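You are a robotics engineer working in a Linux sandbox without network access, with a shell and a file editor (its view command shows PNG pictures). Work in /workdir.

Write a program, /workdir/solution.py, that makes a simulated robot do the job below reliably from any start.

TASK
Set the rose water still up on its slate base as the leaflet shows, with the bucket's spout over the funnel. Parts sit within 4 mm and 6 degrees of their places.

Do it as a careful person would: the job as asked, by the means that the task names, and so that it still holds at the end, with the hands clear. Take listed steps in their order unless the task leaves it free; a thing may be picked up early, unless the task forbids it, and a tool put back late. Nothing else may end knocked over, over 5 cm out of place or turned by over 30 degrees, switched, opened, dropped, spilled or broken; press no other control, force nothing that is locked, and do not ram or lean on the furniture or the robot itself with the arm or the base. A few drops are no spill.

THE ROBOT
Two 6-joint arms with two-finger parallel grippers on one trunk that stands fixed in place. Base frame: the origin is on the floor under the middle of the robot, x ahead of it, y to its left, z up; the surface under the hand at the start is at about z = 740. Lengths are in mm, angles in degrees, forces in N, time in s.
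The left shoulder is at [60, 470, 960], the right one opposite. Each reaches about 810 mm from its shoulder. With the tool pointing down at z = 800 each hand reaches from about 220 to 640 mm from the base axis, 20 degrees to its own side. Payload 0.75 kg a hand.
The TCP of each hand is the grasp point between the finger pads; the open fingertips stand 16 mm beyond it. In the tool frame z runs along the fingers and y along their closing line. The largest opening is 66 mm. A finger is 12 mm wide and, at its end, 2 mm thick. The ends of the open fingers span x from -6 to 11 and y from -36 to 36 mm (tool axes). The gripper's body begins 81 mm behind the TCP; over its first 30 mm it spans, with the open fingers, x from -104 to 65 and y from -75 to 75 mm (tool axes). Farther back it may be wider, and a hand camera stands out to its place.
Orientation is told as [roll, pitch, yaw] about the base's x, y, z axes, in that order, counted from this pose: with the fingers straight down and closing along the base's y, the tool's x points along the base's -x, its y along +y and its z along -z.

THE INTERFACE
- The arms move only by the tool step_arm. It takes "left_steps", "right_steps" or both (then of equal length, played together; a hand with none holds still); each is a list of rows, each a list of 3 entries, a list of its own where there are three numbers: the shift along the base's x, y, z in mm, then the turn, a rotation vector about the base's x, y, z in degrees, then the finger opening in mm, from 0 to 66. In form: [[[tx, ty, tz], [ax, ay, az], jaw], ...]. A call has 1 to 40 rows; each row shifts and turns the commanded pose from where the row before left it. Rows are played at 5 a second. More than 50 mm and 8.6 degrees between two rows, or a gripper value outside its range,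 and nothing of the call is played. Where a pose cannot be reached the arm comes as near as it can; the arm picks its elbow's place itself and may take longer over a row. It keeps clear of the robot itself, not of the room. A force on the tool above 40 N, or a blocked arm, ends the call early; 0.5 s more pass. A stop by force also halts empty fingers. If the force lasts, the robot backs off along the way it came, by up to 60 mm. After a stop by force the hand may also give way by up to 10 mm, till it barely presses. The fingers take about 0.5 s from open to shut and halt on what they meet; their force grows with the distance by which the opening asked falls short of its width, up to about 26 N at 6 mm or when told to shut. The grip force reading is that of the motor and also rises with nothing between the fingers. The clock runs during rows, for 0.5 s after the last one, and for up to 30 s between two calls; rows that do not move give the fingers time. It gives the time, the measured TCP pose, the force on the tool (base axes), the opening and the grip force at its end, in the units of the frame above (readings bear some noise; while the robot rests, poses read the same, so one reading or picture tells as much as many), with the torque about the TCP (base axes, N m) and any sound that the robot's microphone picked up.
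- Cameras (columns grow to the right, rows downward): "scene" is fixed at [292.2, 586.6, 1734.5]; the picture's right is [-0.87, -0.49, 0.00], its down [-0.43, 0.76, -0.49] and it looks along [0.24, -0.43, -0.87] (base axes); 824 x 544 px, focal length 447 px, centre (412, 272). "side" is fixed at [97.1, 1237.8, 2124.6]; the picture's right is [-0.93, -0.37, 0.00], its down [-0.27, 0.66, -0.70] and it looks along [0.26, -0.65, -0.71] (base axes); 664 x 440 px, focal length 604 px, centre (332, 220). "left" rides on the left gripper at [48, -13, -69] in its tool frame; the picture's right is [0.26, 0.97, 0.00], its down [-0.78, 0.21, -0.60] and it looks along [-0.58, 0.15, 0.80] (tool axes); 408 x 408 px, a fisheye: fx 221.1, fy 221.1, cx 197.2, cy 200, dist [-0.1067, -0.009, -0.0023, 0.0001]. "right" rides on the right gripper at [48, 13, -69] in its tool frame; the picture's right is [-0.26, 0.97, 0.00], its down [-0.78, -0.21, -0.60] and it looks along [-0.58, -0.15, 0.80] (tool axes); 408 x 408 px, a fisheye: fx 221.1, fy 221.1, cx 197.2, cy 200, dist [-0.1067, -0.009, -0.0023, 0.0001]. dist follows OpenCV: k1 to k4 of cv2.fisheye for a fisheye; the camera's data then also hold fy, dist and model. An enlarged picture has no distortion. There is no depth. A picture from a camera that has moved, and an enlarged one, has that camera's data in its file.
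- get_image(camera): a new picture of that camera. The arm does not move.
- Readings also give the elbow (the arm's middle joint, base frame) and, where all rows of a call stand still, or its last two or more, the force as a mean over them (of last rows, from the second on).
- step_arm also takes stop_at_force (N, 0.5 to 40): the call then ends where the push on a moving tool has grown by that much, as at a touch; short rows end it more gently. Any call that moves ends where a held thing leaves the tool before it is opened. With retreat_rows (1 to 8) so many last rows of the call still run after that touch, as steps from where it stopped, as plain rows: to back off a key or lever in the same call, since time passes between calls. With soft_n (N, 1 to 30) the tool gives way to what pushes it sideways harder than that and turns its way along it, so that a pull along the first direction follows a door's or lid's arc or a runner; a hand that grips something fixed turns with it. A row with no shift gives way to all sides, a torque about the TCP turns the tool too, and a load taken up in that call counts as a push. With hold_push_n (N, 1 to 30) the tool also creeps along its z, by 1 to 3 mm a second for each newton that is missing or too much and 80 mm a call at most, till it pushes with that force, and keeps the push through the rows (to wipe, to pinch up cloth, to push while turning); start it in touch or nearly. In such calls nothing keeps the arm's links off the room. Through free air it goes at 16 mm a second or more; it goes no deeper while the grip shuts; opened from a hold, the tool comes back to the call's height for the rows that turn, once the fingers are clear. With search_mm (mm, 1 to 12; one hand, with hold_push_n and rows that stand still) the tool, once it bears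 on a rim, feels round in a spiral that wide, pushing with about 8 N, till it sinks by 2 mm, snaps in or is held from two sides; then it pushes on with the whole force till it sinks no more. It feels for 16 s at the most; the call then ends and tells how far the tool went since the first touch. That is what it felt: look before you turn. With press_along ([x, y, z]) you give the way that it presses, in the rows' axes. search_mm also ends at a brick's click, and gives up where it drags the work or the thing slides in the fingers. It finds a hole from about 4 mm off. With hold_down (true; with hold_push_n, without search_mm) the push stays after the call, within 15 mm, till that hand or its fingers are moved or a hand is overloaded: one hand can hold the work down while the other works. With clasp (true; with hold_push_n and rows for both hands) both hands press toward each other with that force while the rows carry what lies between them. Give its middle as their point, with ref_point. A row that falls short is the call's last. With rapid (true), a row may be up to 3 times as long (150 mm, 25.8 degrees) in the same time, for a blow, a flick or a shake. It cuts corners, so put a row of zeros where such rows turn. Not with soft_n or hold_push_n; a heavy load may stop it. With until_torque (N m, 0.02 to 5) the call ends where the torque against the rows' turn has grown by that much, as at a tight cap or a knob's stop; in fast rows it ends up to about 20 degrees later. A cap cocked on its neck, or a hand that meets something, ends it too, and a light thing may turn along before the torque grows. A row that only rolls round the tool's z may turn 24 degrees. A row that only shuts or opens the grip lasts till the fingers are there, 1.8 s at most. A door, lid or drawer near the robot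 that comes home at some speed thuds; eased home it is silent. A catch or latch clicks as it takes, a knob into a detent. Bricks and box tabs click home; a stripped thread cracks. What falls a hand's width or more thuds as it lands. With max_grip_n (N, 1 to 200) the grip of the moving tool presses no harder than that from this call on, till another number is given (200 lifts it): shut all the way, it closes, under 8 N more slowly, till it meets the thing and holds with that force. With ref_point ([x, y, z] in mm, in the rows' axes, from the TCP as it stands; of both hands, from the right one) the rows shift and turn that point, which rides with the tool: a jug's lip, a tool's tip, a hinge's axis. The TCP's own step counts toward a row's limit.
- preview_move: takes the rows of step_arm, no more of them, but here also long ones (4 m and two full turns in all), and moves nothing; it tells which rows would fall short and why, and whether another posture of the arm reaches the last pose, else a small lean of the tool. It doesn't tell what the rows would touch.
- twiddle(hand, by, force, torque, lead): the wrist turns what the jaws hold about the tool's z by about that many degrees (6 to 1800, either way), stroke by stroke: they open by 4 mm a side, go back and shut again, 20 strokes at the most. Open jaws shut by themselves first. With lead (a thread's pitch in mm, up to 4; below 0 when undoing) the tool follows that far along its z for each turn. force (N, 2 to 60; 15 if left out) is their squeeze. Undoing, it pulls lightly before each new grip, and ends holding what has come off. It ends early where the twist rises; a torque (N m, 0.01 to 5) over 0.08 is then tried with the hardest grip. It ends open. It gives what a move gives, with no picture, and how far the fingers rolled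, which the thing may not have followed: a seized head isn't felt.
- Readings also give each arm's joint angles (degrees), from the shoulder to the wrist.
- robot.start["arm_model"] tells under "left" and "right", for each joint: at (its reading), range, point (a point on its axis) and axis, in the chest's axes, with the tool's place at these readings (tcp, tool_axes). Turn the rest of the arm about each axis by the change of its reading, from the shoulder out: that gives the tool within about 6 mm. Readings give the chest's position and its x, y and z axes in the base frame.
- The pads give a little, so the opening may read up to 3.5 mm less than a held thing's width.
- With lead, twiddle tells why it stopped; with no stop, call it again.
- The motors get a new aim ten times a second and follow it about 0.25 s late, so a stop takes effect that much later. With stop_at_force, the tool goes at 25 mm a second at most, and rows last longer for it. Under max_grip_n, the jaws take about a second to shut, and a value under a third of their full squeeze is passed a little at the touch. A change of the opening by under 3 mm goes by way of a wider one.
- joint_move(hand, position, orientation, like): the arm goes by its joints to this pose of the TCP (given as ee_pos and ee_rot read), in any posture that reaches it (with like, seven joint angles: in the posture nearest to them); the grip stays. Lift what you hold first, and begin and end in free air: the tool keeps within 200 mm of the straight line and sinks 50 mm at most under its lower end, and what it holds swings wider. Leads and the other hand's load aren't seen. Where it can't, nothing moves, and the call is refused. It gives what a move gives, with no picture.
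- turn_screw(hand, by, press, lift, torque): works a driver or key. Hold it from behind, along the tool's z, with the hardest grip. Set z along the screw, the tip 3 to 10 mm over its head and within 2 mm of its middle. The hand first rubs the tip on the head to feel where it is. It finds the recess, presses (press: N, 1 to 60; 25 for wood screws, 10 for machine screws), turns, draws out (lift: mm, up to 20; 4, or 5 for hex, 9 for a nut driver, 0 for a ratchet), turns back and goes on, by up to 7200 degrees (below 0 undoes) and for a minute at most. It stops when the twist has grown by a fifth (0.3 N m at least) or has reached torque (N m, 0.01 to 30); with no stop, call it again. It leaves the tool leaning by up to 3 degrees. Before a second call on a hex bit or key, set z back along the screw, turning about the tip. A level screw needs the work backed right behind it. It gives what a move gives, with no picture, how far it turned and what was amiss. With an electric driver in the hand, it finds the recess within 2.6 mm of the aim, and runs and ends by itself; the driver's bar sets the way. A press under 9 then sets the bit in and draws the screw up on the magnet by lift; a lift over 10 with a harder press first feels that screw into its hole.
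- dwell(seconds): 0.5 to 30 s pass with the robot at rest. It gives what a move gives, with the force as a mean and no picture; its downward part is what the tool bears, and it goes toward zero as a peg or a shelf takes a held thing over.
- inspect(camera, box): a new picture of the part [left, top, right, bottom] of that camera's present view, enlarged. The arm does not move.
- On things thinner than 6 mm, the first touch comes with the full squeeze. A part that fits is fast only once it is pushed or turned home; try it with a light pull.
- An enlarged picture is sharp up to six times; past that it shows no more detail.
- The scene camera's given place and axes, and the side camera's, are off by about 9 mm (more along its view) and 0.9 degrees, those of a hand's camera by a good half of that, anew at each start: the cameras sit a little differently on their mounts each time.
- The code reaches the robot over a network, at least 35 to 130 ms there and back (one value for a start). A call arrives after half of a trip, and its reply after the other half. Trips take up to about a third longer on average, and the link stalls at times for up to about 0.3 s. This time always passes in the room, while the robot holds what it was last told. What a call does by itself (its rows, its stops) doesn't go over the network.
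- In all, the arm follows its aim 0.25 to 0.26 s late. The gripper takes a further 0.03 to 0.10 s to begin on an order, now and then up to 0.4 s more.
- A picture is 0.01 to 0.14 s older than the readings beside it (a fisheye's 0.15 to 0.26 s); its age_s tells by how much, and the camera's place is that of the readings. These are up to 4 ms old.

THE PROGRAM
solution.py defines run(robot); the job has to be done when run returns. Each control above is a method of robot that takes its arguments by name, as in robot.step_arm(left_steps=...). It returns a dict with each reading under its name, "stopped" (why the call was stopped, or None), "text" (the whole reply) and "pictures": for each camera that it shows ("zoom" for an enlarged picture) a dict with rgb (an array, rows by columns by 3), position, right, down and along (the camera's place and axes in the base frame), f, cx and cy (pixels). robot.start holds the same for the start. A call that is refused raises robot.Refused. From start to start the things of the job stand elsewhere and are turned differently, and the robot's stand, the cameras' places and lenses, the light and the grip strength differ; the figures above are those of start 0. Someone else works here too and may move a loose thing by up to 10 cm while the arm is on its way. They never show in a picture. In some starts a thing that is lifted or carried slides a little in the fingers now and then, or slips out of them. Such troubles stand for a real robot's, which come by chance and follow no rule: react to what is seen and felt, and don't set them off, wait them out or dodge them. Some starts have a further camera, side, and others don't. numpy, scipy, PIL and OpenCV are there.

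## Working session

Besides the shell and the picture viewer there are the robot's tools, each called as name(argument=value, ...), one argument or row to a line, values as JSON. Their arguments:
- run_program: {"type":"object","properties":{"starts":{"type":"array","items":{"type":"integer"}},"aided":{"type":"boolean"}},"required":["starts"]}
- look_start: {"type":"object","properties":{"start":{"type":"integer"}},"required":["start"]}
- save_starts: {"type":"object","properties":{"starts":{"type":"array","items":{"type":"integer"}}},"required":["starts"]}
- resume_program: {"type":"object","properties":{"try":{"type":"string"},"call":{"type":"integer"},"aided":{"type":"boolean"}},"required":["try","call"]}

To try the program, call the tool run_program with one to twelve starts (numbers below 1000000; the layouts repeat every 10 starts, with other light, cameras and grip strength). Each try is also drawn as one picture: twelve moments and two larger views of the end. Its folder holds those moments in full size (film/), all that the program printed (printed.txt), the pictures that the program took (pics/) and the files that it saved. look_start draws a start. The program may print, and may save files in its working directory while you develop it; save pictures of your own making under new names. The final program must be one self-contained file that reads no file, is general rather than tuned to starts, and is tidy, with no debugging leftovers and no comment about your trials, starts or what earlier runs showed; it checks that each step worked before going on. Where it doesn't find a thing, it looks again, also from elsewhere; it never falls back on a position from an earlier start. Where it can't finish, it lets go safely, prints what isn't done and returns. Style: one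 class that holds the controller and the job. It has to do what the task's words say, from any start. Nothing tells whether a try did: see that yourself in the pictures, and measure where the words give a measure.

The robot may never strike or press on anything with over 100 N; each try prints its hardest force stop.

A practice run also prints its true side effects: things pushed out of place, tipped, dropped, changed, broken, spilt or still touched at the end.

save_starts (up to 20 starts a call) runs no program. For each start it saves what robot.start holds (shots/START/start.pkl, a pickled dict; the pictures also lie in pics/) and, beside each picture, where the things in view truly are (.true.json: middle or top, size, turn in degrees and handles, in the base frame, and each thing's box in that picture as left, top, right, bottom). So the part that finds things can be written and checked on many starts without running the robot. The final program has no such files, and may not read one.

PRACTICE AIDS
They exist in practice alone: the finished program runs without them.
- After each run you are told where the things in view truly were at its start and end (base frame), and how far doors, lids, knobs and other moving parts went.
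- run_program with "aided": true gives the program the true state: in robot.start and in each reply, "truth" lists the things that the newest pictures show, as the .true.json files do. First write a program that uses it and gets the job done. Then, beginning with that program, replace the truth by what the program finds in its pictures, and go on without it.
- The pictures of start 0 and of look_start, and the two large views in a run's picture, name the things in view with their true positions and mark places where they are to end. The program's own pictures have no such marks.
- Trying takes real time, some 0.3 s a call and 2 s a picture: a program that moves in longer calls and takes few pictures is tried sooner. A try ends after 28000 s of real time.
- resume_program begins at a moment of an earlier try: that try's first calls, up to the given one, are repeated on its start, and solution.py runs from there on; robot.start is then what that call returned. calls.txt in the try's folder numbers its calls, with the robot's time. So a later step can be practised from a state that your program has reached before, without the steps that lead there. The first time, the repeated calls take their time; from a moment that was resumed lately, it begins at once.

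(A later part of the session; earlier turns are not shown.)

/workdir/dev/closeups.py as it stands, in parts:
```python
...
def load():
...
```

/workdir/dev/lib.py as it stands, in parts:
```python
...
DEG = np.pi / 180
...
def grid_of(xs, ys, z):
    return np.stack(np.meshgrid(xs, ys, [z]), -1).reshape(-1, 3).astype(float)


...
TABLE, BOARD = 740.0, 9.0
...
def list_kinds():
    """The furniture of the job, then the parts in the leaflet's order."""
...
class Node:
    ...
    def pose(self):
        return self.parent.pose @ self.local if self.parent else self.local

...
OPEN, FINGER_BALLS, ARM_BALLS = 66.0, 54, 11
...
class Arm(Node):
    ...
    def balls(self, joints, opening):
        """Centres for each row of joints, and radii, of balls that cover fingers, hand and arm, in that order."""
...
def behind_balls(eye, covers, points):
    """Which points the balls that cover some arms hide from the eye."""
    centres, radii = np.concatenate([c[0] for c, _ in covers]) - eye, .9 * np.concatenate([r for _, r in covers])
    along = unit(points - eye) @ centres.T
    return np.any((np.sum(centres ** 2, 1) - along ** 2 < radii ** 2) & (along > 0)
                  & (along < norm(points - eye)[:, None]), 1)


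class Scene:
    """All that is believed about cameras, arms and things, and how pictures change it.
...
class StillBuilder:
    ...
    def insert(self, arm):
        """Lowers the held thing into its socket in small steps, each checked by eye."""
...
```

View /workdir/view/a.png

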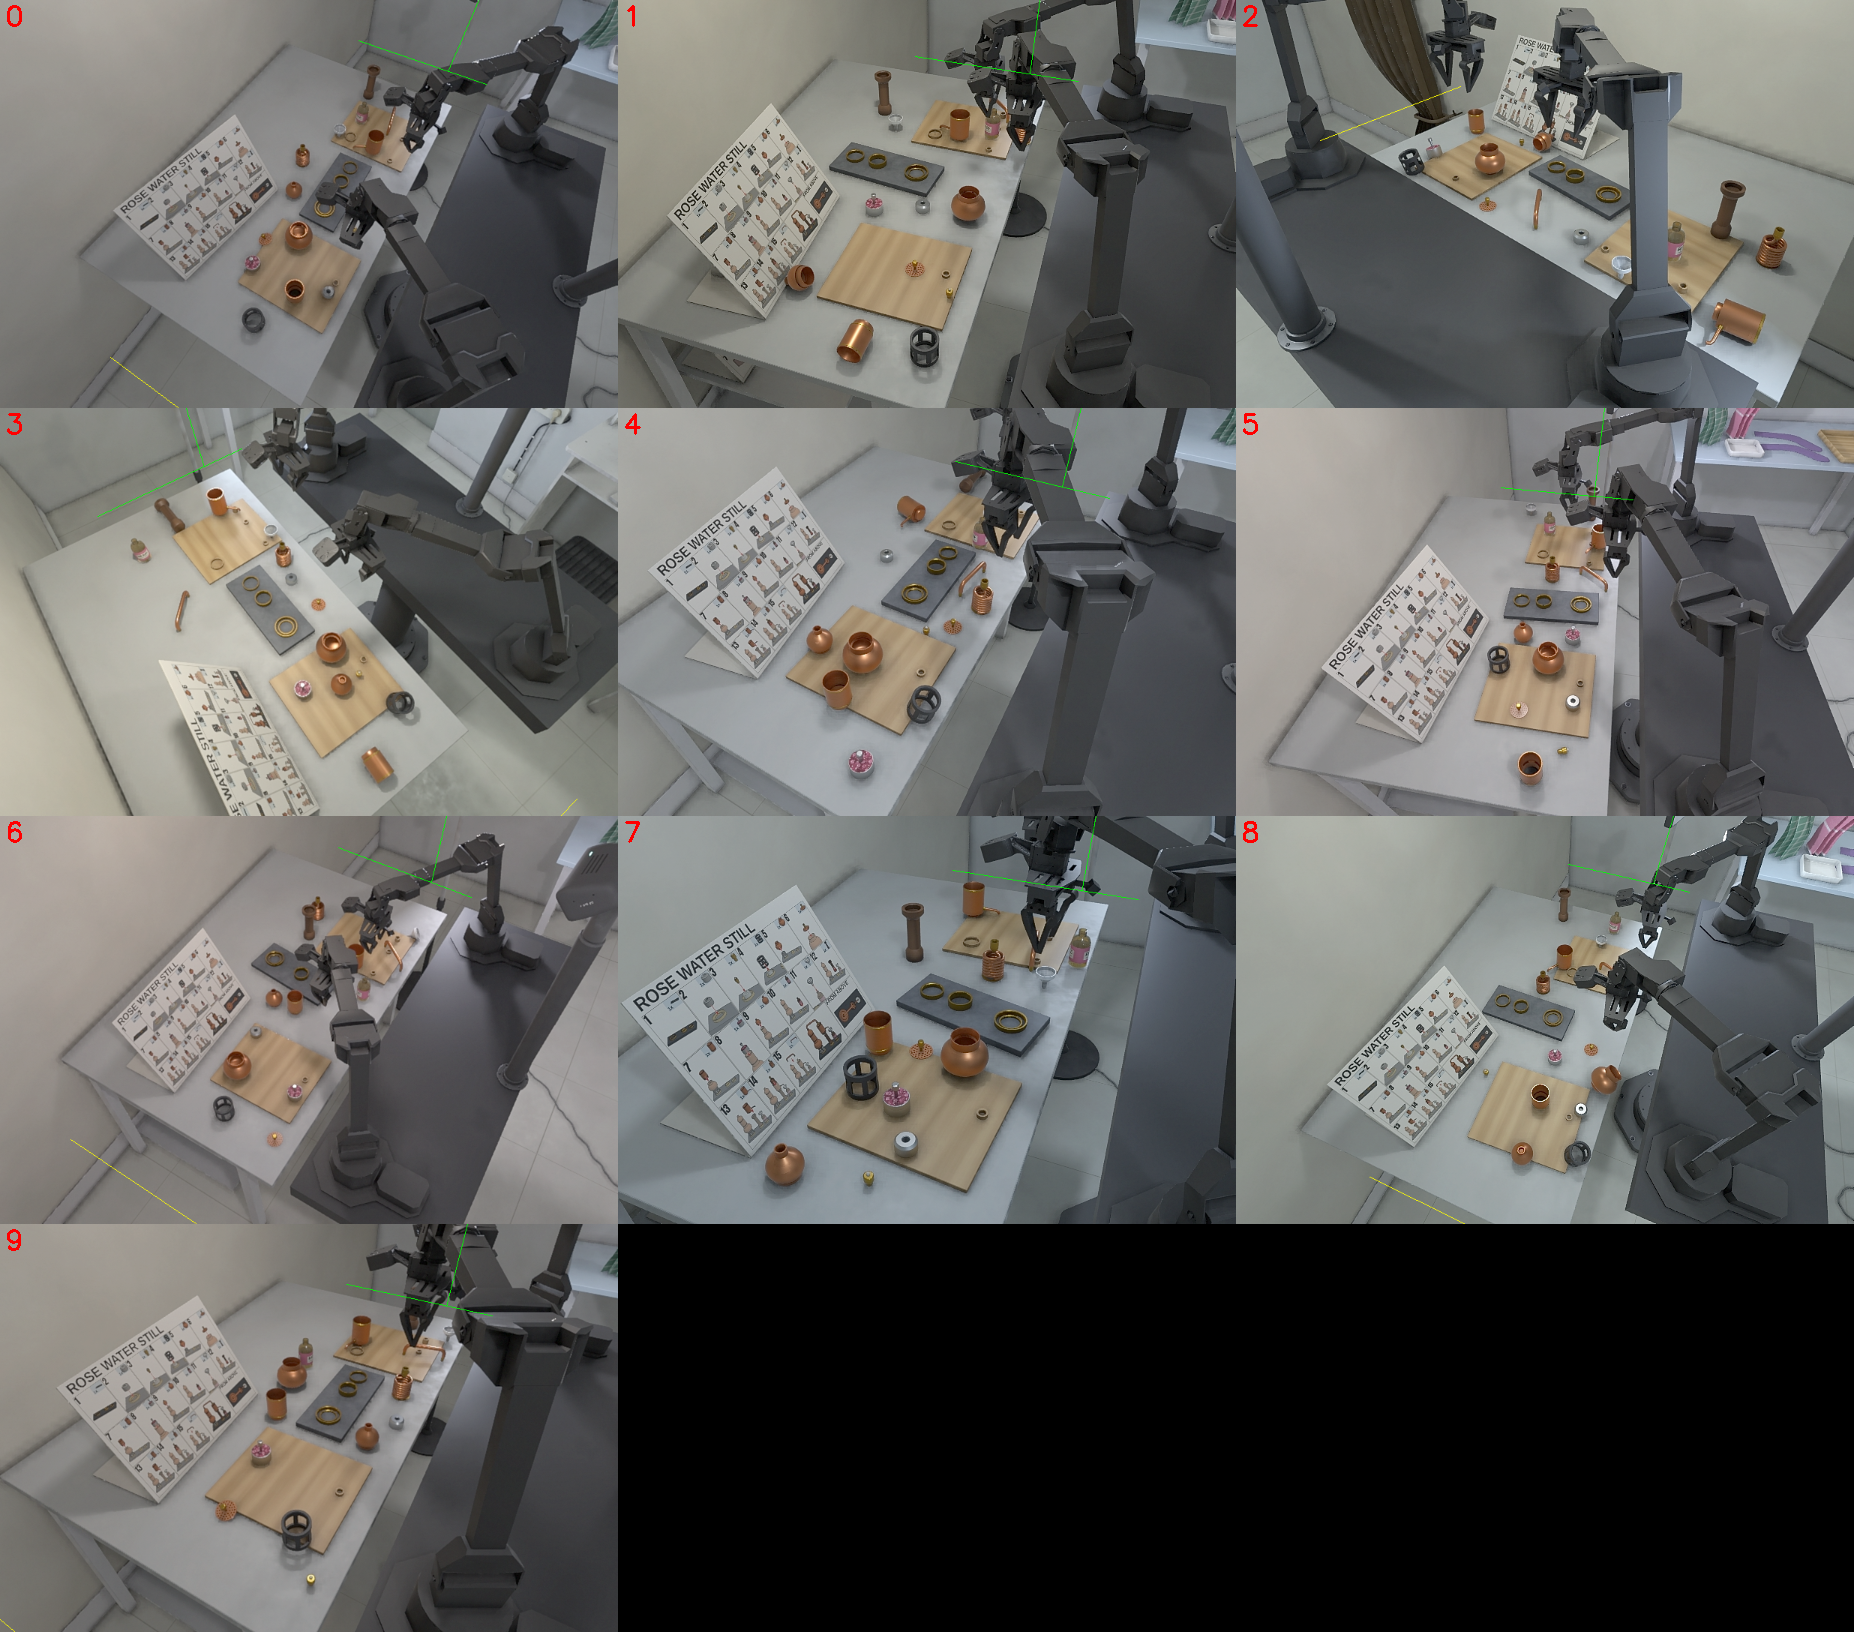

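```bash
cd /workdir; python - <<'E'
import cv2,numpy as np,glob,json
np.set_printoptions(precision=0,suppress=True,linewidth=200)
# table right-end corners (near, far) in montage pixels
cor={0:[(452,103),(292,45)],1:[None,(836,62)],2:[(1790,395),(1853,215)],3:[(232,468),(24,570)],4:[None,(868,447)],5:[None,(1478,497)],6:[(447,914),(273,850)],7:[(1108,906),(833,870)],8:[(1663,928),(1494,888)],9:[None,(273,1282)]}
for s in range(10):
    f=f'/workdir/shots/{s}/pics/000_scene.png'; c=json.load(open(f[:-4]+'.json')); A=np.array([c['right'],c['down'],c['along']]); P=np.array(c['position'])
    out=[]
    for p in cor[s]:
        if p is None: out.append(None); continue
        u=(p[0]-618*(s%3))*824/618; v=(p[1]-408*(s//3))*544/408
        d=A.T@[(u-c['cx'])/c['f'],(v-c['cy'])/c['f'],1]; out.append((P+d*(740-P[2])/d[2])[:2])
    th={t['name']:t for g in glob.glob(f'/workdir/shots/{s}/pics/*.true.json') for t in json.load(open(g))['things']}
    o=sorted(th.values(),key=lambda t:t['centre'][1])
    print(s,out,[(t['name'],t['centre'][:2]) for t in o[:2]+o[-1:]],[t['centre'][:2] for t in o if 'board' in t['name']])
E
```

```text
0 [array([ 294., -603.]), array([1057., -597.])] [('wooden pillar', [616.0, -510.0]), ('arched steam pipe', [472.0, -403.0]), ('black pot stand', [506.0, 487.0])] [[471.0, 294.0]]
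1 [None, array([1065., -648.])] [('arched steam pipe', [417.0, -492.0]), ('wooden pillar', [772.0, -396.0]), ('copper column', [498.0, 460.0])] [[490.0, -385.0]]
2 [array([ 268., -666.]), array([ 884., -637.])] [('cooling bucket', [313.0, -529.0]), ('cooling coil', [567.0, -511.0]), ('copper column', [581.0, 459.0])] [[440.0, 295.0]]
3 [array([ 288., -710.]), array([1082., -703.])] [('wooden pillar', [593.0, -629.0]), ('cooling bucket', [419.0, -542.0]), ('copper column', [547.0, 419.0])] [[501.0, 203.0]]
4 [None, array([1185., -725.])] [('wooden pillar', [624.0, -596.0]), ('cooler parts board', [490.0, -385.0]), ('rose petal basket', [375.0, 459.0])] [[490.0, -385.0]]
5 [None, array([ 882., -689.])] [('wooden pillar', [370.0, -642.0]), ('drip funnel', [624.0, -633.0]), ('copper column', [415.0, 427.0])] [[440.0, -435.0]]
6 [array([ 245., -642.]), array([1031., -621.])] [('drip funnel', [306.0, -458.0]), ('cooling coil', [665.0, -375.0]), ('black pot stand', [479.0, 487.0])] [[434.0, -322.0]]
7 [array([ 279., -702.]), array([1175., -632.])] [('cooling bucket', [605.0, -435.0]), ('cooler parts board', [494.0, -352.0]), ('onion dome', [621.0, 479.0])] [[494.0, -352.0]]
8 [array([ 267., -490.]), array([1060., -469.])] [('rose water bottle', [478.0, -393.0]), ('wooden pillar', [702.0, -389.0]), ('onion dome', [464.0, 576.0])] [[473.0, -174.0]]
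9 [None, array([1089., -648.])] [('wooden pillar', [427.0, -514.0]), ('drip funnel', [291.0, -484.0]), ('brass wick holder', [289.0, 480.0])] [[440.0, 295.0]]
```

View /workdir/runs/021_start108/film.png

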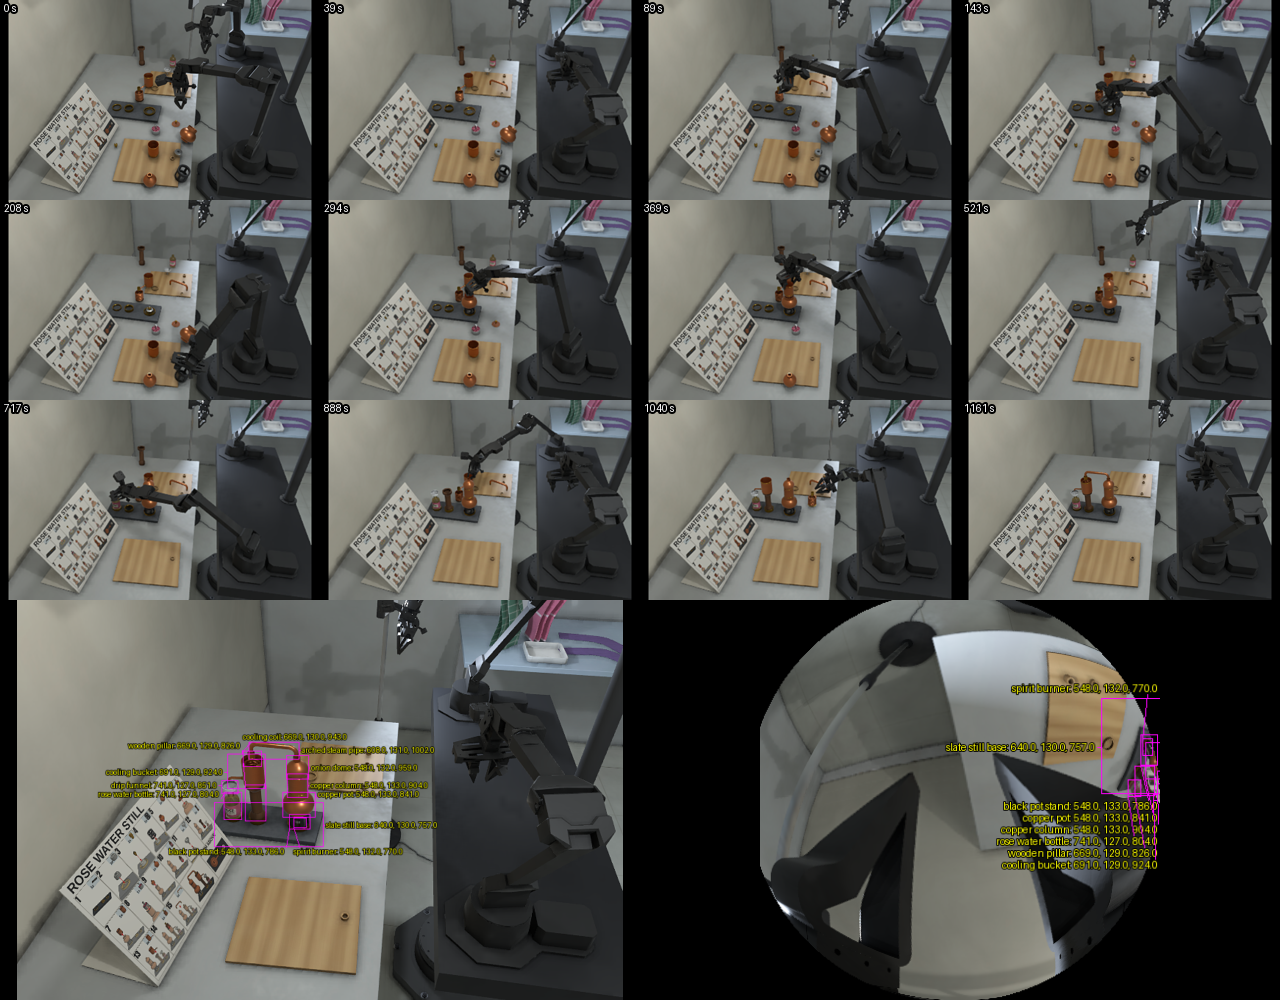

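```bash
cd /workdir; export OMP_NUM_THREADS=1 OPENBLAS_NUM_THREADS=1; cat > dev/t_rest.py <<'E'
import sys,pickle,glob,json,numpy as np
sys.path.insert(0,'/workdir/dev')
import lib as m
from lib import *
K=m.list_kinds(); m.list_kinds=lambda:K
np.set_printoptions(precision=2,suppress=True,linewidth=200)
for f in sorted(glob.glob('/workdir/shots/*/start.pkl'),key=lambda f:int(f.split('/')[3])%10)+sorted(glob.glob('/workdir/runs/021*/start.pkl')):
    s=Scene(pickle.load(open(f,'rb'))); places=grid_of(range(320, 720, 50), range(-550, 551, 50), TABLE + 30); out=[]
    for arm in s.arms:
        P=np.array([[w*arm.side,-28,122,0,72,0] for w in (-78,-45,-20,0,30)])*DEG
        out.append(np.array([sum(behind_balls(s.cameras[n].pose[:3,3],[arm.balls(p[None],OPEN)],places).mean()*w for n,w in zip(s.fixed,(1,.5))) for p in P]))
    print(f.split('/')[3],s.cameras['scene'].pose[:3,3].round(),len(s.fixed),*out,'OUT' if any(o.argmin()==4 for o in out) else '')
C,R=arm.balls(P,OPEN); print((-C[...,1]+R).max(1), np.where(C[...,0]>200,-C[...,1]+R,0).max(1))
for s in range(10):
    th={t['name']:t for k in (s,s+10) for g in glob.glob(f'/workdir/shots/{k}/pics/*.true.json') for t in json.load(open(g))['things']}
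    print(s,[(n[:6],t['centre'][:2]) for n,t in sorted(th.items()) if 'board' in n or 'slate' in n])
E
python dev/t_rest.py; grep -n "ROOM_SIDE\|out_of_the_way" src/*.py; sed -n '/def out_of_the_way/,/^$/p' src/e_scene.py
```

```text
0 [ 292.  587. 1734.] 2 [0.   0.04 0.1  0.11 0.05] [0. 0. 0. 0. 0.] 
10 [ 215.  680. 1633.] 2 [0.   0.07 0.16 0.17 0.09] [0. 0. 0. 0. 0.] 
11 [-292. 1196. 1949.] 2 [0.15 0.16 0.21 0.24 0.27] [0. 0. 0. 0. 0.] 
1 [ 153. 1049. 1705.] 2 [0.01 0.15 0.24 0.24 0.2 ] [0. 0. 0. 0. 0.] 
2 [-308. -618. 1440.] 2 [0. 0. 0. 0. 0.] [0.43 0.29 0.29 0.33 0.36] 
12 [ 605.  681. 1600.] 2 [0. 0. 0. 0. 0.] [0.2  0.13 0.11 0.12 0.13] 
3 [ 752.  424. 1778.] 2 [0.   0.04 0.05 0.04 0.  ] [0. 0. 0. 0. 0.] 
13 [ 312.  767. 1468.] 2 [0.   0.01 0.1  0.12 0.06] [0. 0. 0. 0. 0.] 
14 [-438.  653. 1765.] 2 [0.47 0.27 0.22 0.23 0.27] [0.01 0.   0.   0.   0.  ] 
4 [ 107.  736. 1522.] 2 [0.   0.23 0.33 0.34 0.27] [0.   0.04 0.06 0.05 0.03] 
5 [ 338.  710. 1602.] 2 [0.   0.   0.05 0.05 0.02] [0. 0. 0. 0. 0.] 
15 [ 623.  622. 1676.] 2 [0.   0.04 0.05 0.05 0.05] [0. 0. 0. 0. 0.] 
6 [-130.  996. 2241.] 2 [0.   0.07 0.09 0.1  0.1 ] [0. 0. 0. 0. 0.] 
16 [ 770.  516. 1685.] 2 [0.   0.04 0.05 0.06 0.04] [0. 0. 0. 0. 0.] 
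17 [ 176.  823. 1500.] 2 [0.   0.16 0.37 0.35 0.22] [0. 0. 0. 0. 0.] 
7 [ 208.  871. 1439.] 2 [0.   0.08 0.35 0.45 0.3 ] [0. 0. 0. 0. 0.] 
8 [ 307.  755. 1732.] 2 [0.   0.01 0.05 0.05 0.03] [0. 0. 0. 0. 0.] 
18 [ 191.  999. 1966.] 2 [0.01 0.04 0.08 0.09 0.04] [0.05 0.1  0.08 0.03 0.  ] OUT
9 [ 135.  777. 1447.] 2 [0.   0.23 0.51 0.53 0.45] [0. 0. 0. 0. 0.] 
19 [-133.  581. 2001.] 2 [0.01 0.1  0.11 0.11 0.06] [0.   0.02 0.   0.   0.  ] 
021_start100 [ 374.  813. 1520.] 2 [0.   0.   0.05 0.07 0.01] [0. 0. 0. 0. 0.] 
021_start101 [  64.  566. 1646.] 2 [0.   0.12 0.15 0.16 0.06] [0.01 0.05 0.06 0.05 0.07] 
021_start102 [  42.  915. 1855.] 2 [0.2  0.21 0.27 0.28 0.29] [0. 0. 0. 0. 0.] 
021_start103 [  17.  750. 1928.] 2 [0.   0.08 0.1  0.1  0.08] [0. 0. 0. 0. 0.] 
021_start104 [ 187. -778. 1708.] 2 [0. 0. 0. 0. 0.] [0.   0.04 0.11 0.12 0.08] 
021_start105 [-244. -865. 1918.] 2 [0. 0. 0. 0. 0.] [0.12 0.15 0.16 0.17 0.21] 
021_start106 [ 916.  537. 1581.] 2 [0.   0.02 0.04 0.04 0.01] [0. 0. 0. 0. 0.] 
021_start107 [  -9.  838. 2097.] 2 [0.   0.06 0.09 0.09 0.09] [0. 0. 0. 0. 0.] 
021_start108 [ 311. 1213. 1758.] 2 [0.   0.01 0.08 0.09 0.04] [0.1  0.1  0.09 0.1  0.11] 
021_start109 [-692. 1025. 1793.] 2 [0.38 0.23 0.23 0.26 0.29] [0.01 0.11 0.19 0.22 0.25] 
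[613.94 590.13 560.04 550.   669.89] [  0.   370.35 467.99 550.   669.89]
0 [('boiler', [471.0, 294.0]), ('slate ', [510.0, -20.0])]
1 [('boiler', [490.0, 245.0]), ('cooler', [490.0, -385.0]), ('slate ', [654.0, -107.0])]
2 [('boiler', [440.0, 295.0]), ('cooler', [444.0, -323.0]), ('slate ', [537.0, -17.0])]
3 [('boiler', [501.0, 203.0]), ('slate ', [513.0, -120.0])]
4 [('cooler', [490.0, -385.0]), ('slate ', [510.0, -70.0])]
5 [('boiler', [440.0, 195.0]), ('cooler', [440.0, -435.0]), ('slate ', [450.0, -104.0])]
6 [('boiler', [440.0, 295.0]), ('cooler', [434.0, -322.0]), ('slate ', [583.0, -78.0])]
7 [('boiler', [489.0, 276.0]), ('cooler', [494.0, -352.0]), ('slate ', [488.0, -5.0])]
8 [('cooler', [473.0, -174.0]), ('slate ', [641.0, 129.0])]
9 [('boiler', [440.0, 295.0]), ('cooler', [440.0, -335.0]), ('slate ', [460.0, -20.0])]
src/e_scene.py:68:    def out_of_the_way(self, places):
src/e_scene.py:319:        keep = picture.shows(middles) & ~(self.out_of_the_way(places) & bool(kind.on))
src/f_plan.py:8:PLATFORM_EDGE, PLATFORM_TOP, ROOM_SIDE = 200, 850, 780
src/f_plan.py:59:        gaps = np.min([z - floor, np.maximum(x - PLATFORM_EDGE, z - PLATFORM_TOP), ROOM_SIDE - np.abs(y)], 0)
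src/g_job.py:229:            odds = self.unseen * np.where(self.scene.out_of_the_way(self.places), .03, 1)
    def out_of_the_way(self, places):
        """Which places on the table lie under or behind the leaflet, or too far from both shoulders."""
        leaflet = self.things["leaflet"]
        far = np.min([norm((places - arm.shoulder[:3, 3])[:, :2]) for arm in self.arms], 0) > 810
        x, y, _ = apply(inverse(leaflet.pose), places).T
        return far | (leaflet.known & (np.abs(x) < leaflet.shape.half[0]) & (y > 5))
```

```bash
cd /workdir; cat src/e_scene.py
```

```text
# ----------------------------------------------------------------------- scene

AREA = np.array([(260, -700), (880, 700)])
GOOD_FIT, GOOD_FIND, GOOD_HUE = .33, .5, .085
MOUNTING = spread((8, 8, 14), 1)


def on_table(places, margin):
    return np.all((places[:, :2] > AREA[0] + margin) & (places[:, :2] < AREA[1]), 1)


def behind_balls(eye, covers, points):
    """Which points the balls that cover some arms hide from the eye."""
    centres, radii = np.concatenate([c[0] for c, _ in covers]) - eye, .9 * np.concatenate([r for _, r in covers])
    along = unit(points - eye) @ centres.T
    return np.any((np.sum(centres ** 2, 1) - along ** 2 < radii ** 2) & (along > 0)
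                  & (along < norm(points - eye)[:, None]), 1)


class Scene:
    """All that is believed about cameras, arms and things, and how pictures change it.

    `misses` tells for each camera how often it has lately failed to see things that ought to stay put.
    """

    def __init__(self, start):
        self.belief, self.lenses = Filter(), start["pictures"]
        self.arms = [Arm(self.belief, name, start) for name in ("left", "right")]
        self.fixed = [name for name in ("scene", "side") if name in self.lenses]
        self.cameras = {name: Node(self.belief, None, camera_pose(self.lenses[name]), MOUNTING) for name in self.fixed}
        self.cameras.update({arm.name: arm.camera for arm in self.arms})
        self.things = {kind.name: Thing(self.belief, kind) for kind in list_kinds()}
        self.parts = [thing for thing in self.things.values() if thing.kind.on]
        self.misses = Counter()

    def known(self, but=()):
        return [thing for thing in self.things.values() if thing.known and thing not in but]

    def other(self, arm):
        return self.arms[arm is self.arms[0]]

    def supports(self, thing):
        return [self.things[name] for name in thing.kind.on]

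    def parts_after(self, thing):
        return self.parts[self.parts.index(thing) + 1:]

    @contextmanager
    def foreseen(self, thing, moves):
        """For a while, has the scene as it will be when a thing's turn comes, with some parts moved to other poses."""
        present = [(part.parent, part.local, part.known) for part in self.parts]
        for part in self.parts:
            if part in moves or thing in self.parts_after(part) and not part.seated:
                part.parent, part.local, part.known = None, moves.get(part, self.seat(part)), True
        yield
        for part, state in zip(self.parts, present):
            part.parent, part.local, part.known = state

    def ground(self, points):
        """The height of the table, board or slate under each point."""
        heights = np.full(len(points), TABLE)
        for thing in self.known(self.parts):
            heights[thing.covers(points)] = TABLE + thing.shape.solids[0].grid[..., 2].max()
        return heights

    def out_of_the_way(self, places):
        """Which places on the table lie under or behind the leaflet, or too far from both shoulders."""
        leaflet = self.things["leaflet"]
        far = np.min([norm((places - arm.shoulder[:3, 3])[:, :2]) for arm in self.arms], 0) > 810
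        x, y, _ = apply(inverse(leaflet.pose), places).T
        return far | (leaflet.known & (np.abs(x) < leaflet.shape.half[0]) & (y > 5))

    def topmost(self, thing):
        """The last of the parts that are piled on a thing, or the thing itself if it is free to be lifted."""
        sweep = np.vstack([apply(shift(EZ * height) @ thing.pose, thing.kind.skin) for height in range(4, 40, 4)])
        for part in [part for part in self.parts_after(thing) if part.known]:
            points = apply(part.pose, part.kind.skin)
            if np.all(points[:, 2] > self.ground(points) + 6):
                if np.any(part.shape.distance(apply(inverse(part.pose), sweep)) < 0):
                    return self.topmost(part)
        return thing

    def sockets(self, thing):
        """Where the feet of a thing belong."""
        return np.array([apply(self.things[name].pose, np.array(point)) for name, point in thing.kind.on.items()])

    def seat(self, thing):
        """Where a thing belongs: upright, and along the slate or from one of its sockets to the other."""
        sockets = self.sockets(thing)
        x, y, _ = sockets[1] - sockets[0] if len(sockets) > 1 else self.things["slate"].pose[:3, 0]
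        return frame(turn(EZ * np.arctan2(y, x)), sockets.mean(0))

    @staticmethod
    def offset(thing, goal):
        """How far the feet of a thing are beside and above the goal, and by what angle it is turned from it."""
        kind, pose = thing.kind, thing.pose
        goal = max(goal @ kind.turns, key=lambda turned: turned[:3, 0] @ pose[:3, 0])
        miss = apply(pose, kind.feet) - apply(goal, kind.feet)
        angles = angle_between(pose[:3, :3].T, goal[:3, :3].T)
        return norm(miss[:, :2]).max(), miss[:, 2].max(), angles.max() if kind.keyed else angles[2]

    def is_home(self, thing):
        """Whether a thing is believed to sit in its socket, with a margin to what the job allows."""
        aside, height, lean = self.offset(thing, self.seat(thing))
        return aside < 3 and -5 < height < 3.5 and lean < 4.5 * DEG

    def doubt(self, thing, node, point):
        """The standard error of a point of a thing as seen from another frame, in its worst direction."""
        rows = (thing.jacobian(point) - node.jacobian(point))[:3]
        return np.sqrt(np.linalg.eigvalsh(rows @ self.belief.covariance @ rows.T)[-1])

    def note_resting(self, thing):
        """Takes in that a loose thing touches the flat under it, and stands upright if it nearly does."""
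        def touching():
            points = apply(thing.pose, thing.shape.point[::3])
            gaps = points[:, 2] - self.ground(points)
            return thing.jacobian(points[np.argmin(gaps)])[2:3], -gaps.min(keepdims=True), np.array([[.8 ** 2]])

        def standing():
            return thing.jacobian(thing.centre)[3:5], cross(thing.pose[:3, 2], EZ)[:2], np.eye(2) * (.8 * DEG) ** 2

        if thing.kind.broad_footed and norm(standing()[1]) < 6 * DEG and self.belief.surprise(*standing()) < 12:
            self.belief.update(standing)
        if abs(touching()[1][0]) < 4.5:
            self.belief.update(touching)

    def note_pinched(self, thing, arm):
        """Takes in that the fingers have shut on a thing: they hold it midway, square to their closing line."""
        def measure():
            site, tool = thing.pose @ arm.grip.site, arm.tool.pose
            closing, rows = tool[:3, 1], thing.jacobian(site[:3, 3]) - arm.tool.jacobian(site[:3, 3])
            return (np.array([closing @ rows[:3], cross(site[:3, 2], closing) @ rows[3:]]),
                    -np.array([site[:3, 3] - tool[:3, 3], site[:3, 2]]) @ closing, np.diag([.5, 1.5 * DEG]) ** 2)
        axes = both(arm.tool.pose[:3, :3])
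        thing.hand_to(arm.tool, axes @ spread((1.5, 5, 1.5), 5) @ axes.T)
        self.belief.update(measure)

    def note_seated(self, thing):
        """Takes in that a thing stands upright in its socket."""
        support = self.supports(thing)[0]

        def measure():
            socket, pose = self.sockets(thing)[0], thing.pose
            foot, own = apply(pose, thing.kind.feet), thing.jacobian(socket)
            return (np.vstack([(own - support.jacobian(socket))[:3], own[3:5]]),
                    np.r_[socket - foot[np.argmin(norm(foot - socket))], cross(pose[:3, 2], EZ)[:2]],
                    spread((.8, .8, .5), .5)[:5, :5])
        thing.hand_to(support, spread(.01, .01))
        self.belief.update(measure)
        thing.seated = True

    def window(self, name, points, margin):
        """The part of a camera's picture that shows the points with a margin in mm, or None."""
        lens, points = self.lenses[name], apply(inverse(self.cameras[name].pose), points)
        size, middle = np.array(lens["rgb"].shape[1::-1]), np.array([lens["cx"], lens["cy"]])
        scale, widest = 1 / np.maximum(points[:, 2], 1), np.inf
        if lens.get("model") == "fisheye":
            angles = np.r_[angle_between(points, EZ).clip(0, 70 * DEG), 60 * DEG]
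            radii = angles * np.polyval(np.r_[lens["dist"][::-1], 1], angles ** 2)
            scale, widest = radii[:-1] / (norm(points[:, :2]) + 1e-9), radii[-1] * lens["f"]
        pixels = lens["f"] * points[:, :2] * scale[:, None]
        keep = np.all((pixels > -middle) & (pixels < size - middle), 1)
        keep &= (norm(pixels) < .95 * widest) & (points[:, 2] > 20)
        if not keep.any():
            return None
        pixels, pad = pixels[keep], margin * lens["f"] / norm(points[keep])[:, None]
        low, high = (pixels - pad).min(0), (pixels + pad).max(0)
        half = np.clip(high - low, size / 6, size) / 2
        corners = np.clip((low + high) / 2, half - middle, size - middle - half) + np.outer([-1, 1], half)
        farthest = np.abs(corners).max(0)
        farthest *= min(1, widest / norm(farthest))
        corners = np.clip(corners, -farthest, farthest) + middle
        return corners.round().astype(int).ravel().tolist() if np.all(corners[1] - corners[0] > 20) else None

    def in_sight(self, name, thing):
        """The points of a thing that nothing else hides from a camera."""
        camera, points = self.cameras[name], apply(thing.pose, thing.kind.skin)
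        return points[~self.screen(camera.pose[:3, 3], [thing], self.carrier(camera))(points)]

    def carrier(self, camera):
        """The arm that a camera rides on, or None."""
        return next((arm for arm in self.arms if arm.camera is camera), None)

    def screen(self, eye, but=(), behind=None, arms=None):
        """A test for which points are hidden from an eye, which may ride `behind` the fingers of an arm."""
        bodies = [(thing.shape, inverse(thing.pose), -.3 if thing.parent is None else .3) for thing in self.known(but)]
        if behind:
            bodies.append((finger_shape(round(behind.opening)), inverse(behind.tool.pose), 1))
        covers = [arm.balls(arm.joints[None], round(arm.opening)) for arm in arms or self.arms if arm is not behind]

        def hidden(points):
            rays, found = unit(points - eye), behind_balls(eye, covers, points)
            for shape, into, margin in bodies:
                middle = shape.centre - apply(into, eye)
                if np.any(norm(cross(rays @ into[:3, :3].T, middle)) < shape.radius):
                    found[~found] = shape.hides(apply(into, points[~found]), apply(into, eye), margin)
            return found
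        return hidden

    def screen_of(self, picture, thing):
        """The same for a picture, with points in its camera's frame."""
        pose = picture.camera.pose
        hidden = self.screen(pose[:3, 3], [thing], self.carrier(picture.camera))
        return lambda points: hidden(apply(pose, points))

    def relative(self, node, shape, camera):
        """A node's pose in a camera's frame, and how the filter's errors move it there."""
        view, pivot = inverse(camera.pose), apply(node.pose, shape.centre)
        return view @ node.pose, both(view[:3, :3]) @ (node.jacobian(pivot) - camera.jacobian(pivot))

    def measurement(self, node, shape, camera, fit, floor):
        """The fit as the filter takes it in; `floor` is what it cannot know, however clear the edges."""
        values, axes = np.linalg.eigh(fit.information + 1e-6 * np.eye(6))
        root = np.sqrt(values)[:, None] * axes.T

        def measure():
            pose, jacobian = self.relative(node, shape, camera)
            twist = twist_between(pose, fit.pose, apply(pose, shape.centre))
            miss = root @ twist + axes.T @ fit.pull / np.sqrt(values)
            return root @ jacobian, miss, np.eye(6) + root @ floor @ root.T
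        return measure

    def take_in(self, thing, picture, fit):
        """Corrects the beliefs by a fit. One that they cannot explain is dropped, or if clear, the thing has moved."""
        kind, centre = thing.kind, apply(fit.pose, thing.shape.centre)
        rough = np.hypot(kind.rough, .6 * centre[2] / picture.f) * (1 + 10 * max(0, .58 - fit.quality))
        floor = spread(rough, max(1.5 * rough / kind.shape.radius / DEG, .08))
        floor[:3, :3] += np.outer(centre, centre) * (rough / kind.shape.radius) ** 2
        if not kind.fold:
            floor[3:, 3:] += 100 * np.outer(fit.pose[:3, 2], fit.pose[:3, 2])
        surprise = self.belief.surprise(*self.measurement(thing, thing.shape, picture.camera, fit, floor)())
        if surprise > 25:
            if min(fit.quality + .1, fit.share) < (.7 if thing.seated or not kind.on else .55):
                return False
            thing.loosen(spread(6, 5) if kind.on else spread((10, 10, .1), (.02, .02, 3)))
        elif surprise > 9:
            floor *= (surprise / 9) ** 2
        self.belief.update(self.measurement(thing, thing.shape, picture.camera, fit, floor))
        if kind.on and thing.parent is None:
            self.note_resting(thing)
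        return True

    def track(self, picture, thing, slack=2.0, bar=GOOD_FIT):
        """Looks for a thing about where it is believed: True if seen, False if not, None if that cannot be told."""
        guess, jacobian = self.relative(thing, thing.shape, picture.camera)
        radius = thing.shape.radius
        least, small = min(.14, 10 / radius), radius * picture.f < 18 * apply(guess, thing.shape.centre)[2]
        if small or picture.shows(apply(guess, thing.kind.skin)).mean() < least:
            return None
        leeway = 1.5 * jacobian @ self.belief.covariance @ jacobian.T + spread(slack, min(slack, 100 * slack / radius))
        fit = fit_near(picture, thing.shape, guess, leeway, self.screen_of(picture, thing))
        seen = fit.share > least and fit.quality > bar + .25 * max(0, .6 - fit.share)
        seen = seen and self.take_in(thing, picture, fit)
        if fit.share > .4 and (thing.seated or thing.name == "slate"):
            self.misses[picture.camera] += .25 * ((not seen) - self.misses[picture.camera])
        if not seen:
            return False if fit.share > .6 else None
        if thing.kind.detail:
            self.check_turn(picture, thing, fit.pose)
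        if thing.kind.flip is not None and thing.parent is None and picture.camera.parent and fit.share > .7:
            self.check_ends(picture, thing, fit)
        return True

    def check_turn(self, picture, thing, pose):
        """Turns a thing about its axis if its detail is seen elsewhere than it is believed."""
        hidden, spins = self.screen_of(picture, thing), turns_about_z(np.arange(0, 360, 3))
        if detail_seen(picture, thing.kind, pose, hidden) > .1:
            thing.turn_seen = True
        else:
            scores = [detail_seen(picture, thing.kind, turned, hidden) for turned in pose @ spins]
            if max(scores) > .16:
                thing.put(thing.pose @ spins[np.argmax(scores)], spread(2, 3), picture.camera, thing.parent)

    def check_ends(self, picture, thing, fit):
        """Turns a thing end for end if it fits clearly better so."""
        other = fit_near(picture, thing.shape, fit.pose @ thing.kind.flip, spread(2, 2), self.screen_of(picture, thing))
        if other.quality > max(fit.quality + .08, GOOD_FIND):
            thing.put(picture.camera.pose @ other.pose, spread(2, 2), picture.camera)

    def find_fingers(self, picture, arm):
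        """Learns from the edges of its own fingers where a hand's camera sits."""
        shape = finger_shape(round(arm.opening))
        guess, jacobian = self.relative(arm.tool, shape, arm.camera)
        back = inverse(guess)
        fit = fit_near(picture, shape, guess, jacobian @ self.belief.covariance @ jacobian.T + spread(.3, .1),
                       lambda points: apply(back, points)[:, 2] < -22, 4)
        if fit.quality > GOOD_FIT:
            self.belief.update(self.measurement(arm.tool, shape, arm.camera, fit, spread(.5, .5)))
        return fit.quality > GOOD_FIT

    def explain(self, picture):
        """Takes the edges of all that is known out of the picture, so that searches see only the rest."""
        mask = np.zeros(picture.rgb.shape[:2], "u1")
        for thing in [thing for thing in self.known() if thing not in picture.explained]:
            pose = inverse(picture.camera.pose) @ thing.pose
            picture.explained.add(thing)
            if picture.shows(apply(pose, thing.kind.skin)).any():
                fit = Fit(picture, thing.shape, pose, spread(3, 1), lambda points: points[:, 2] < 0, pose)
                pose = fit.pose if fit.quality > GOOD_FIT else pose
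                for pixel in np.clip(Outline(picture, thing.shape, pose, None, 900).pixels, -99, 9999).astype(int):
                    cv2.circle(mask, pixel.tolist(), 2, 1, -1)
                for solid in thing.shape.solids:
                    if solid.grid[..., 2].max() > (0 if thing.kind.on else 50) and not isinstance(solid, Tube):
                        corners = np.clip(picture.pixels(apply(pose, solid.grid)), -9999, 9999)
                        cv2.fillConvexPoly(mask, cv2.convexHull(corners.reshape(-1, 2).astype("i4")), 1)
        if mask.any():
            picture.erase(mask > 0)

    def peaks(self, picture, kind, level):
        """The places in the picture's patch of table where the kind's edges are best met: (score, pose)."""
        (x, y), (deep, wide) = picture.patch
        step = 3 if kind.on else 9
        places = grid_of(np.arange(x - deep, x + deep, step), np.arange(y - wide, y + wide, step), TABLE)
        places, rests = places[on_table(places, 0 if kind.on else 60)], kind.rests(level)
        places[:, 2] = self.ground(places) if kind.on else TABLE
        middles = apply(inverse(picture.camera.pose), places + EZ * apply(rests[0], kind.core.centre)[2])
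        keep = picture.shows(middles) & ~(self.out_of_the_way(places) & bool(kind.on))
        if kind.on and keep.any():
            keep[keep] = picture.busy(middles[keep], kind.core.radius)
        if keep.any():
            places = places[keep]
            scores, best = scan(picture, kind.core, rests, places)
            for _ in range(4):
                peak = np.argmax(scores)
                yield scores[peak], shift(places[peak]) @ rests[best[peak]]
                scores[norm(places - places[peak]) < .4 * kind.core.radius] = -1

    def candidates(self, pictures, thing, level):
        """Fits of a thing at rest anywhere in the pictures, with what each is worth."""
        kind, tried = thing.kind, 0
        peaks = [(*peak, picture) for picture in pictures for peak in self.peaks(picture, kind, level)]
        peaks.sort(key=lambda peak: -peak[0])
        thing.hints += [rest[:3, 3] for score, rest, _ in peaks[:1] if score > .3]
        for score, rest, picture in peaks:
            view, hidden, detail = inverse(picture.camera.pose), self.screen_of(picture, thing), 0
            if score < max(.14, .65 * peaks[0][0]) or tried > 3:
                return
            if hidden(apply(view @ shift(3 * EZ) @ rest, kind.skin[::1 + len(kind.skin) // 100])).mean() > .65:
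                continue
            leeway = spread((3, 3, 5), 8) if kind.on else spread((8, 8, .2), (.05, .05, 3))
            doubt = picture.camera.jacobian(rest[:3, 3])[2:5]
            leeway[2:5, 2:5] += doubt @ self.belief.covariance @ doubt.T
            axes = both(view[:3, :3])
            fit = fit_near(picture, kind.core, view @ rest, axes @ leeway @ axes.T, hidden, 1)
            tried += 1
            if fit.quality > GOOD_FIT and fit.share > .45 and fit.pose[:3, 2] @ (view @ rest)[:3, 2] > np.cos(32 * DEG):
                if kind.core is not kind.shape:
                    detail, spin = best_spin(picture, kind, fit.pose)
                    rest, fit.pose = rest @ spin, fit.pose @ spin
                miss = picture.colour_miss(kind.shape, fit.pose, hidden)
                if miss < GOOD_HUE + .3 * max(0, fit.quality - .55):
                    worth = (fit.quality - .2 - miss + 2 * detail) * np.sqrt(fit.share * min(kind.shape.radius, 50))
                    yield worth, thing, picture, rest, fit

    def discover(self, pictures, things, level, bar):
        """Finds things in the pictures and gives each in turn; the clearest come first and keep others off."""
        things = [thing for thing in things if not thing.known and thing.kind.rests(level)]
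        for picture in pictures if things else ():
            self.explain(picture)
        found = [one for thing in things for one in self.candidates(pictures, thing, level)]
        for _, thing, picture, rest, fit in sorted(found, key=lambda one: -one[0]):
            pose = picture.camera.pose @ fit.pose
            if thing.known or fit.quality < bar or self.clashes(thing, pose):
                continue
            fit = Fit(picture, thing.shape, fit.pose, spread(2, 2), self.screen_of(picture, thing), fit.pose)
            if fit.quality < .8 * bar or fit.share < .4:
                continue
            if thing.kind.on:
                points = apply(pose, thing.kind.skin)
                thing.put(shift(EZ * np.max(self.ground(points) - points[:, 2])) @ pose, spread((40, 40, 5), 15))
            else:
                thing.put(rest, spread((60, 60, .2), (.04, .04, 20)))
            thing.known = self.take_in(thing, picture, fit)
            if thing.known:
                yield thing

    def clashes(self, thing, pose):
        """Whether the thing at this pose would stand in another one."""
        points = apply(pose, thing.kind.skin)
        for other in self.known([thing]):
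            if thing.kind.on and other.kind.on:
                mine = np.mean(other.shape.distance(apply(inverse(other.pose), points)) < 3)
                theirs = np.mean(thing.shape.distance(apply(inverse(pose) @ other.pose, other.kind.skin)) < 3)
                if max(mine, theirs) > .3:
                    return True
            elif not thing.kind.on and not other.kind.on:
                if other.covers(.6 * points + .4 * apply(pose, thing.shape.centre)).any():
                    return True
        return False
```

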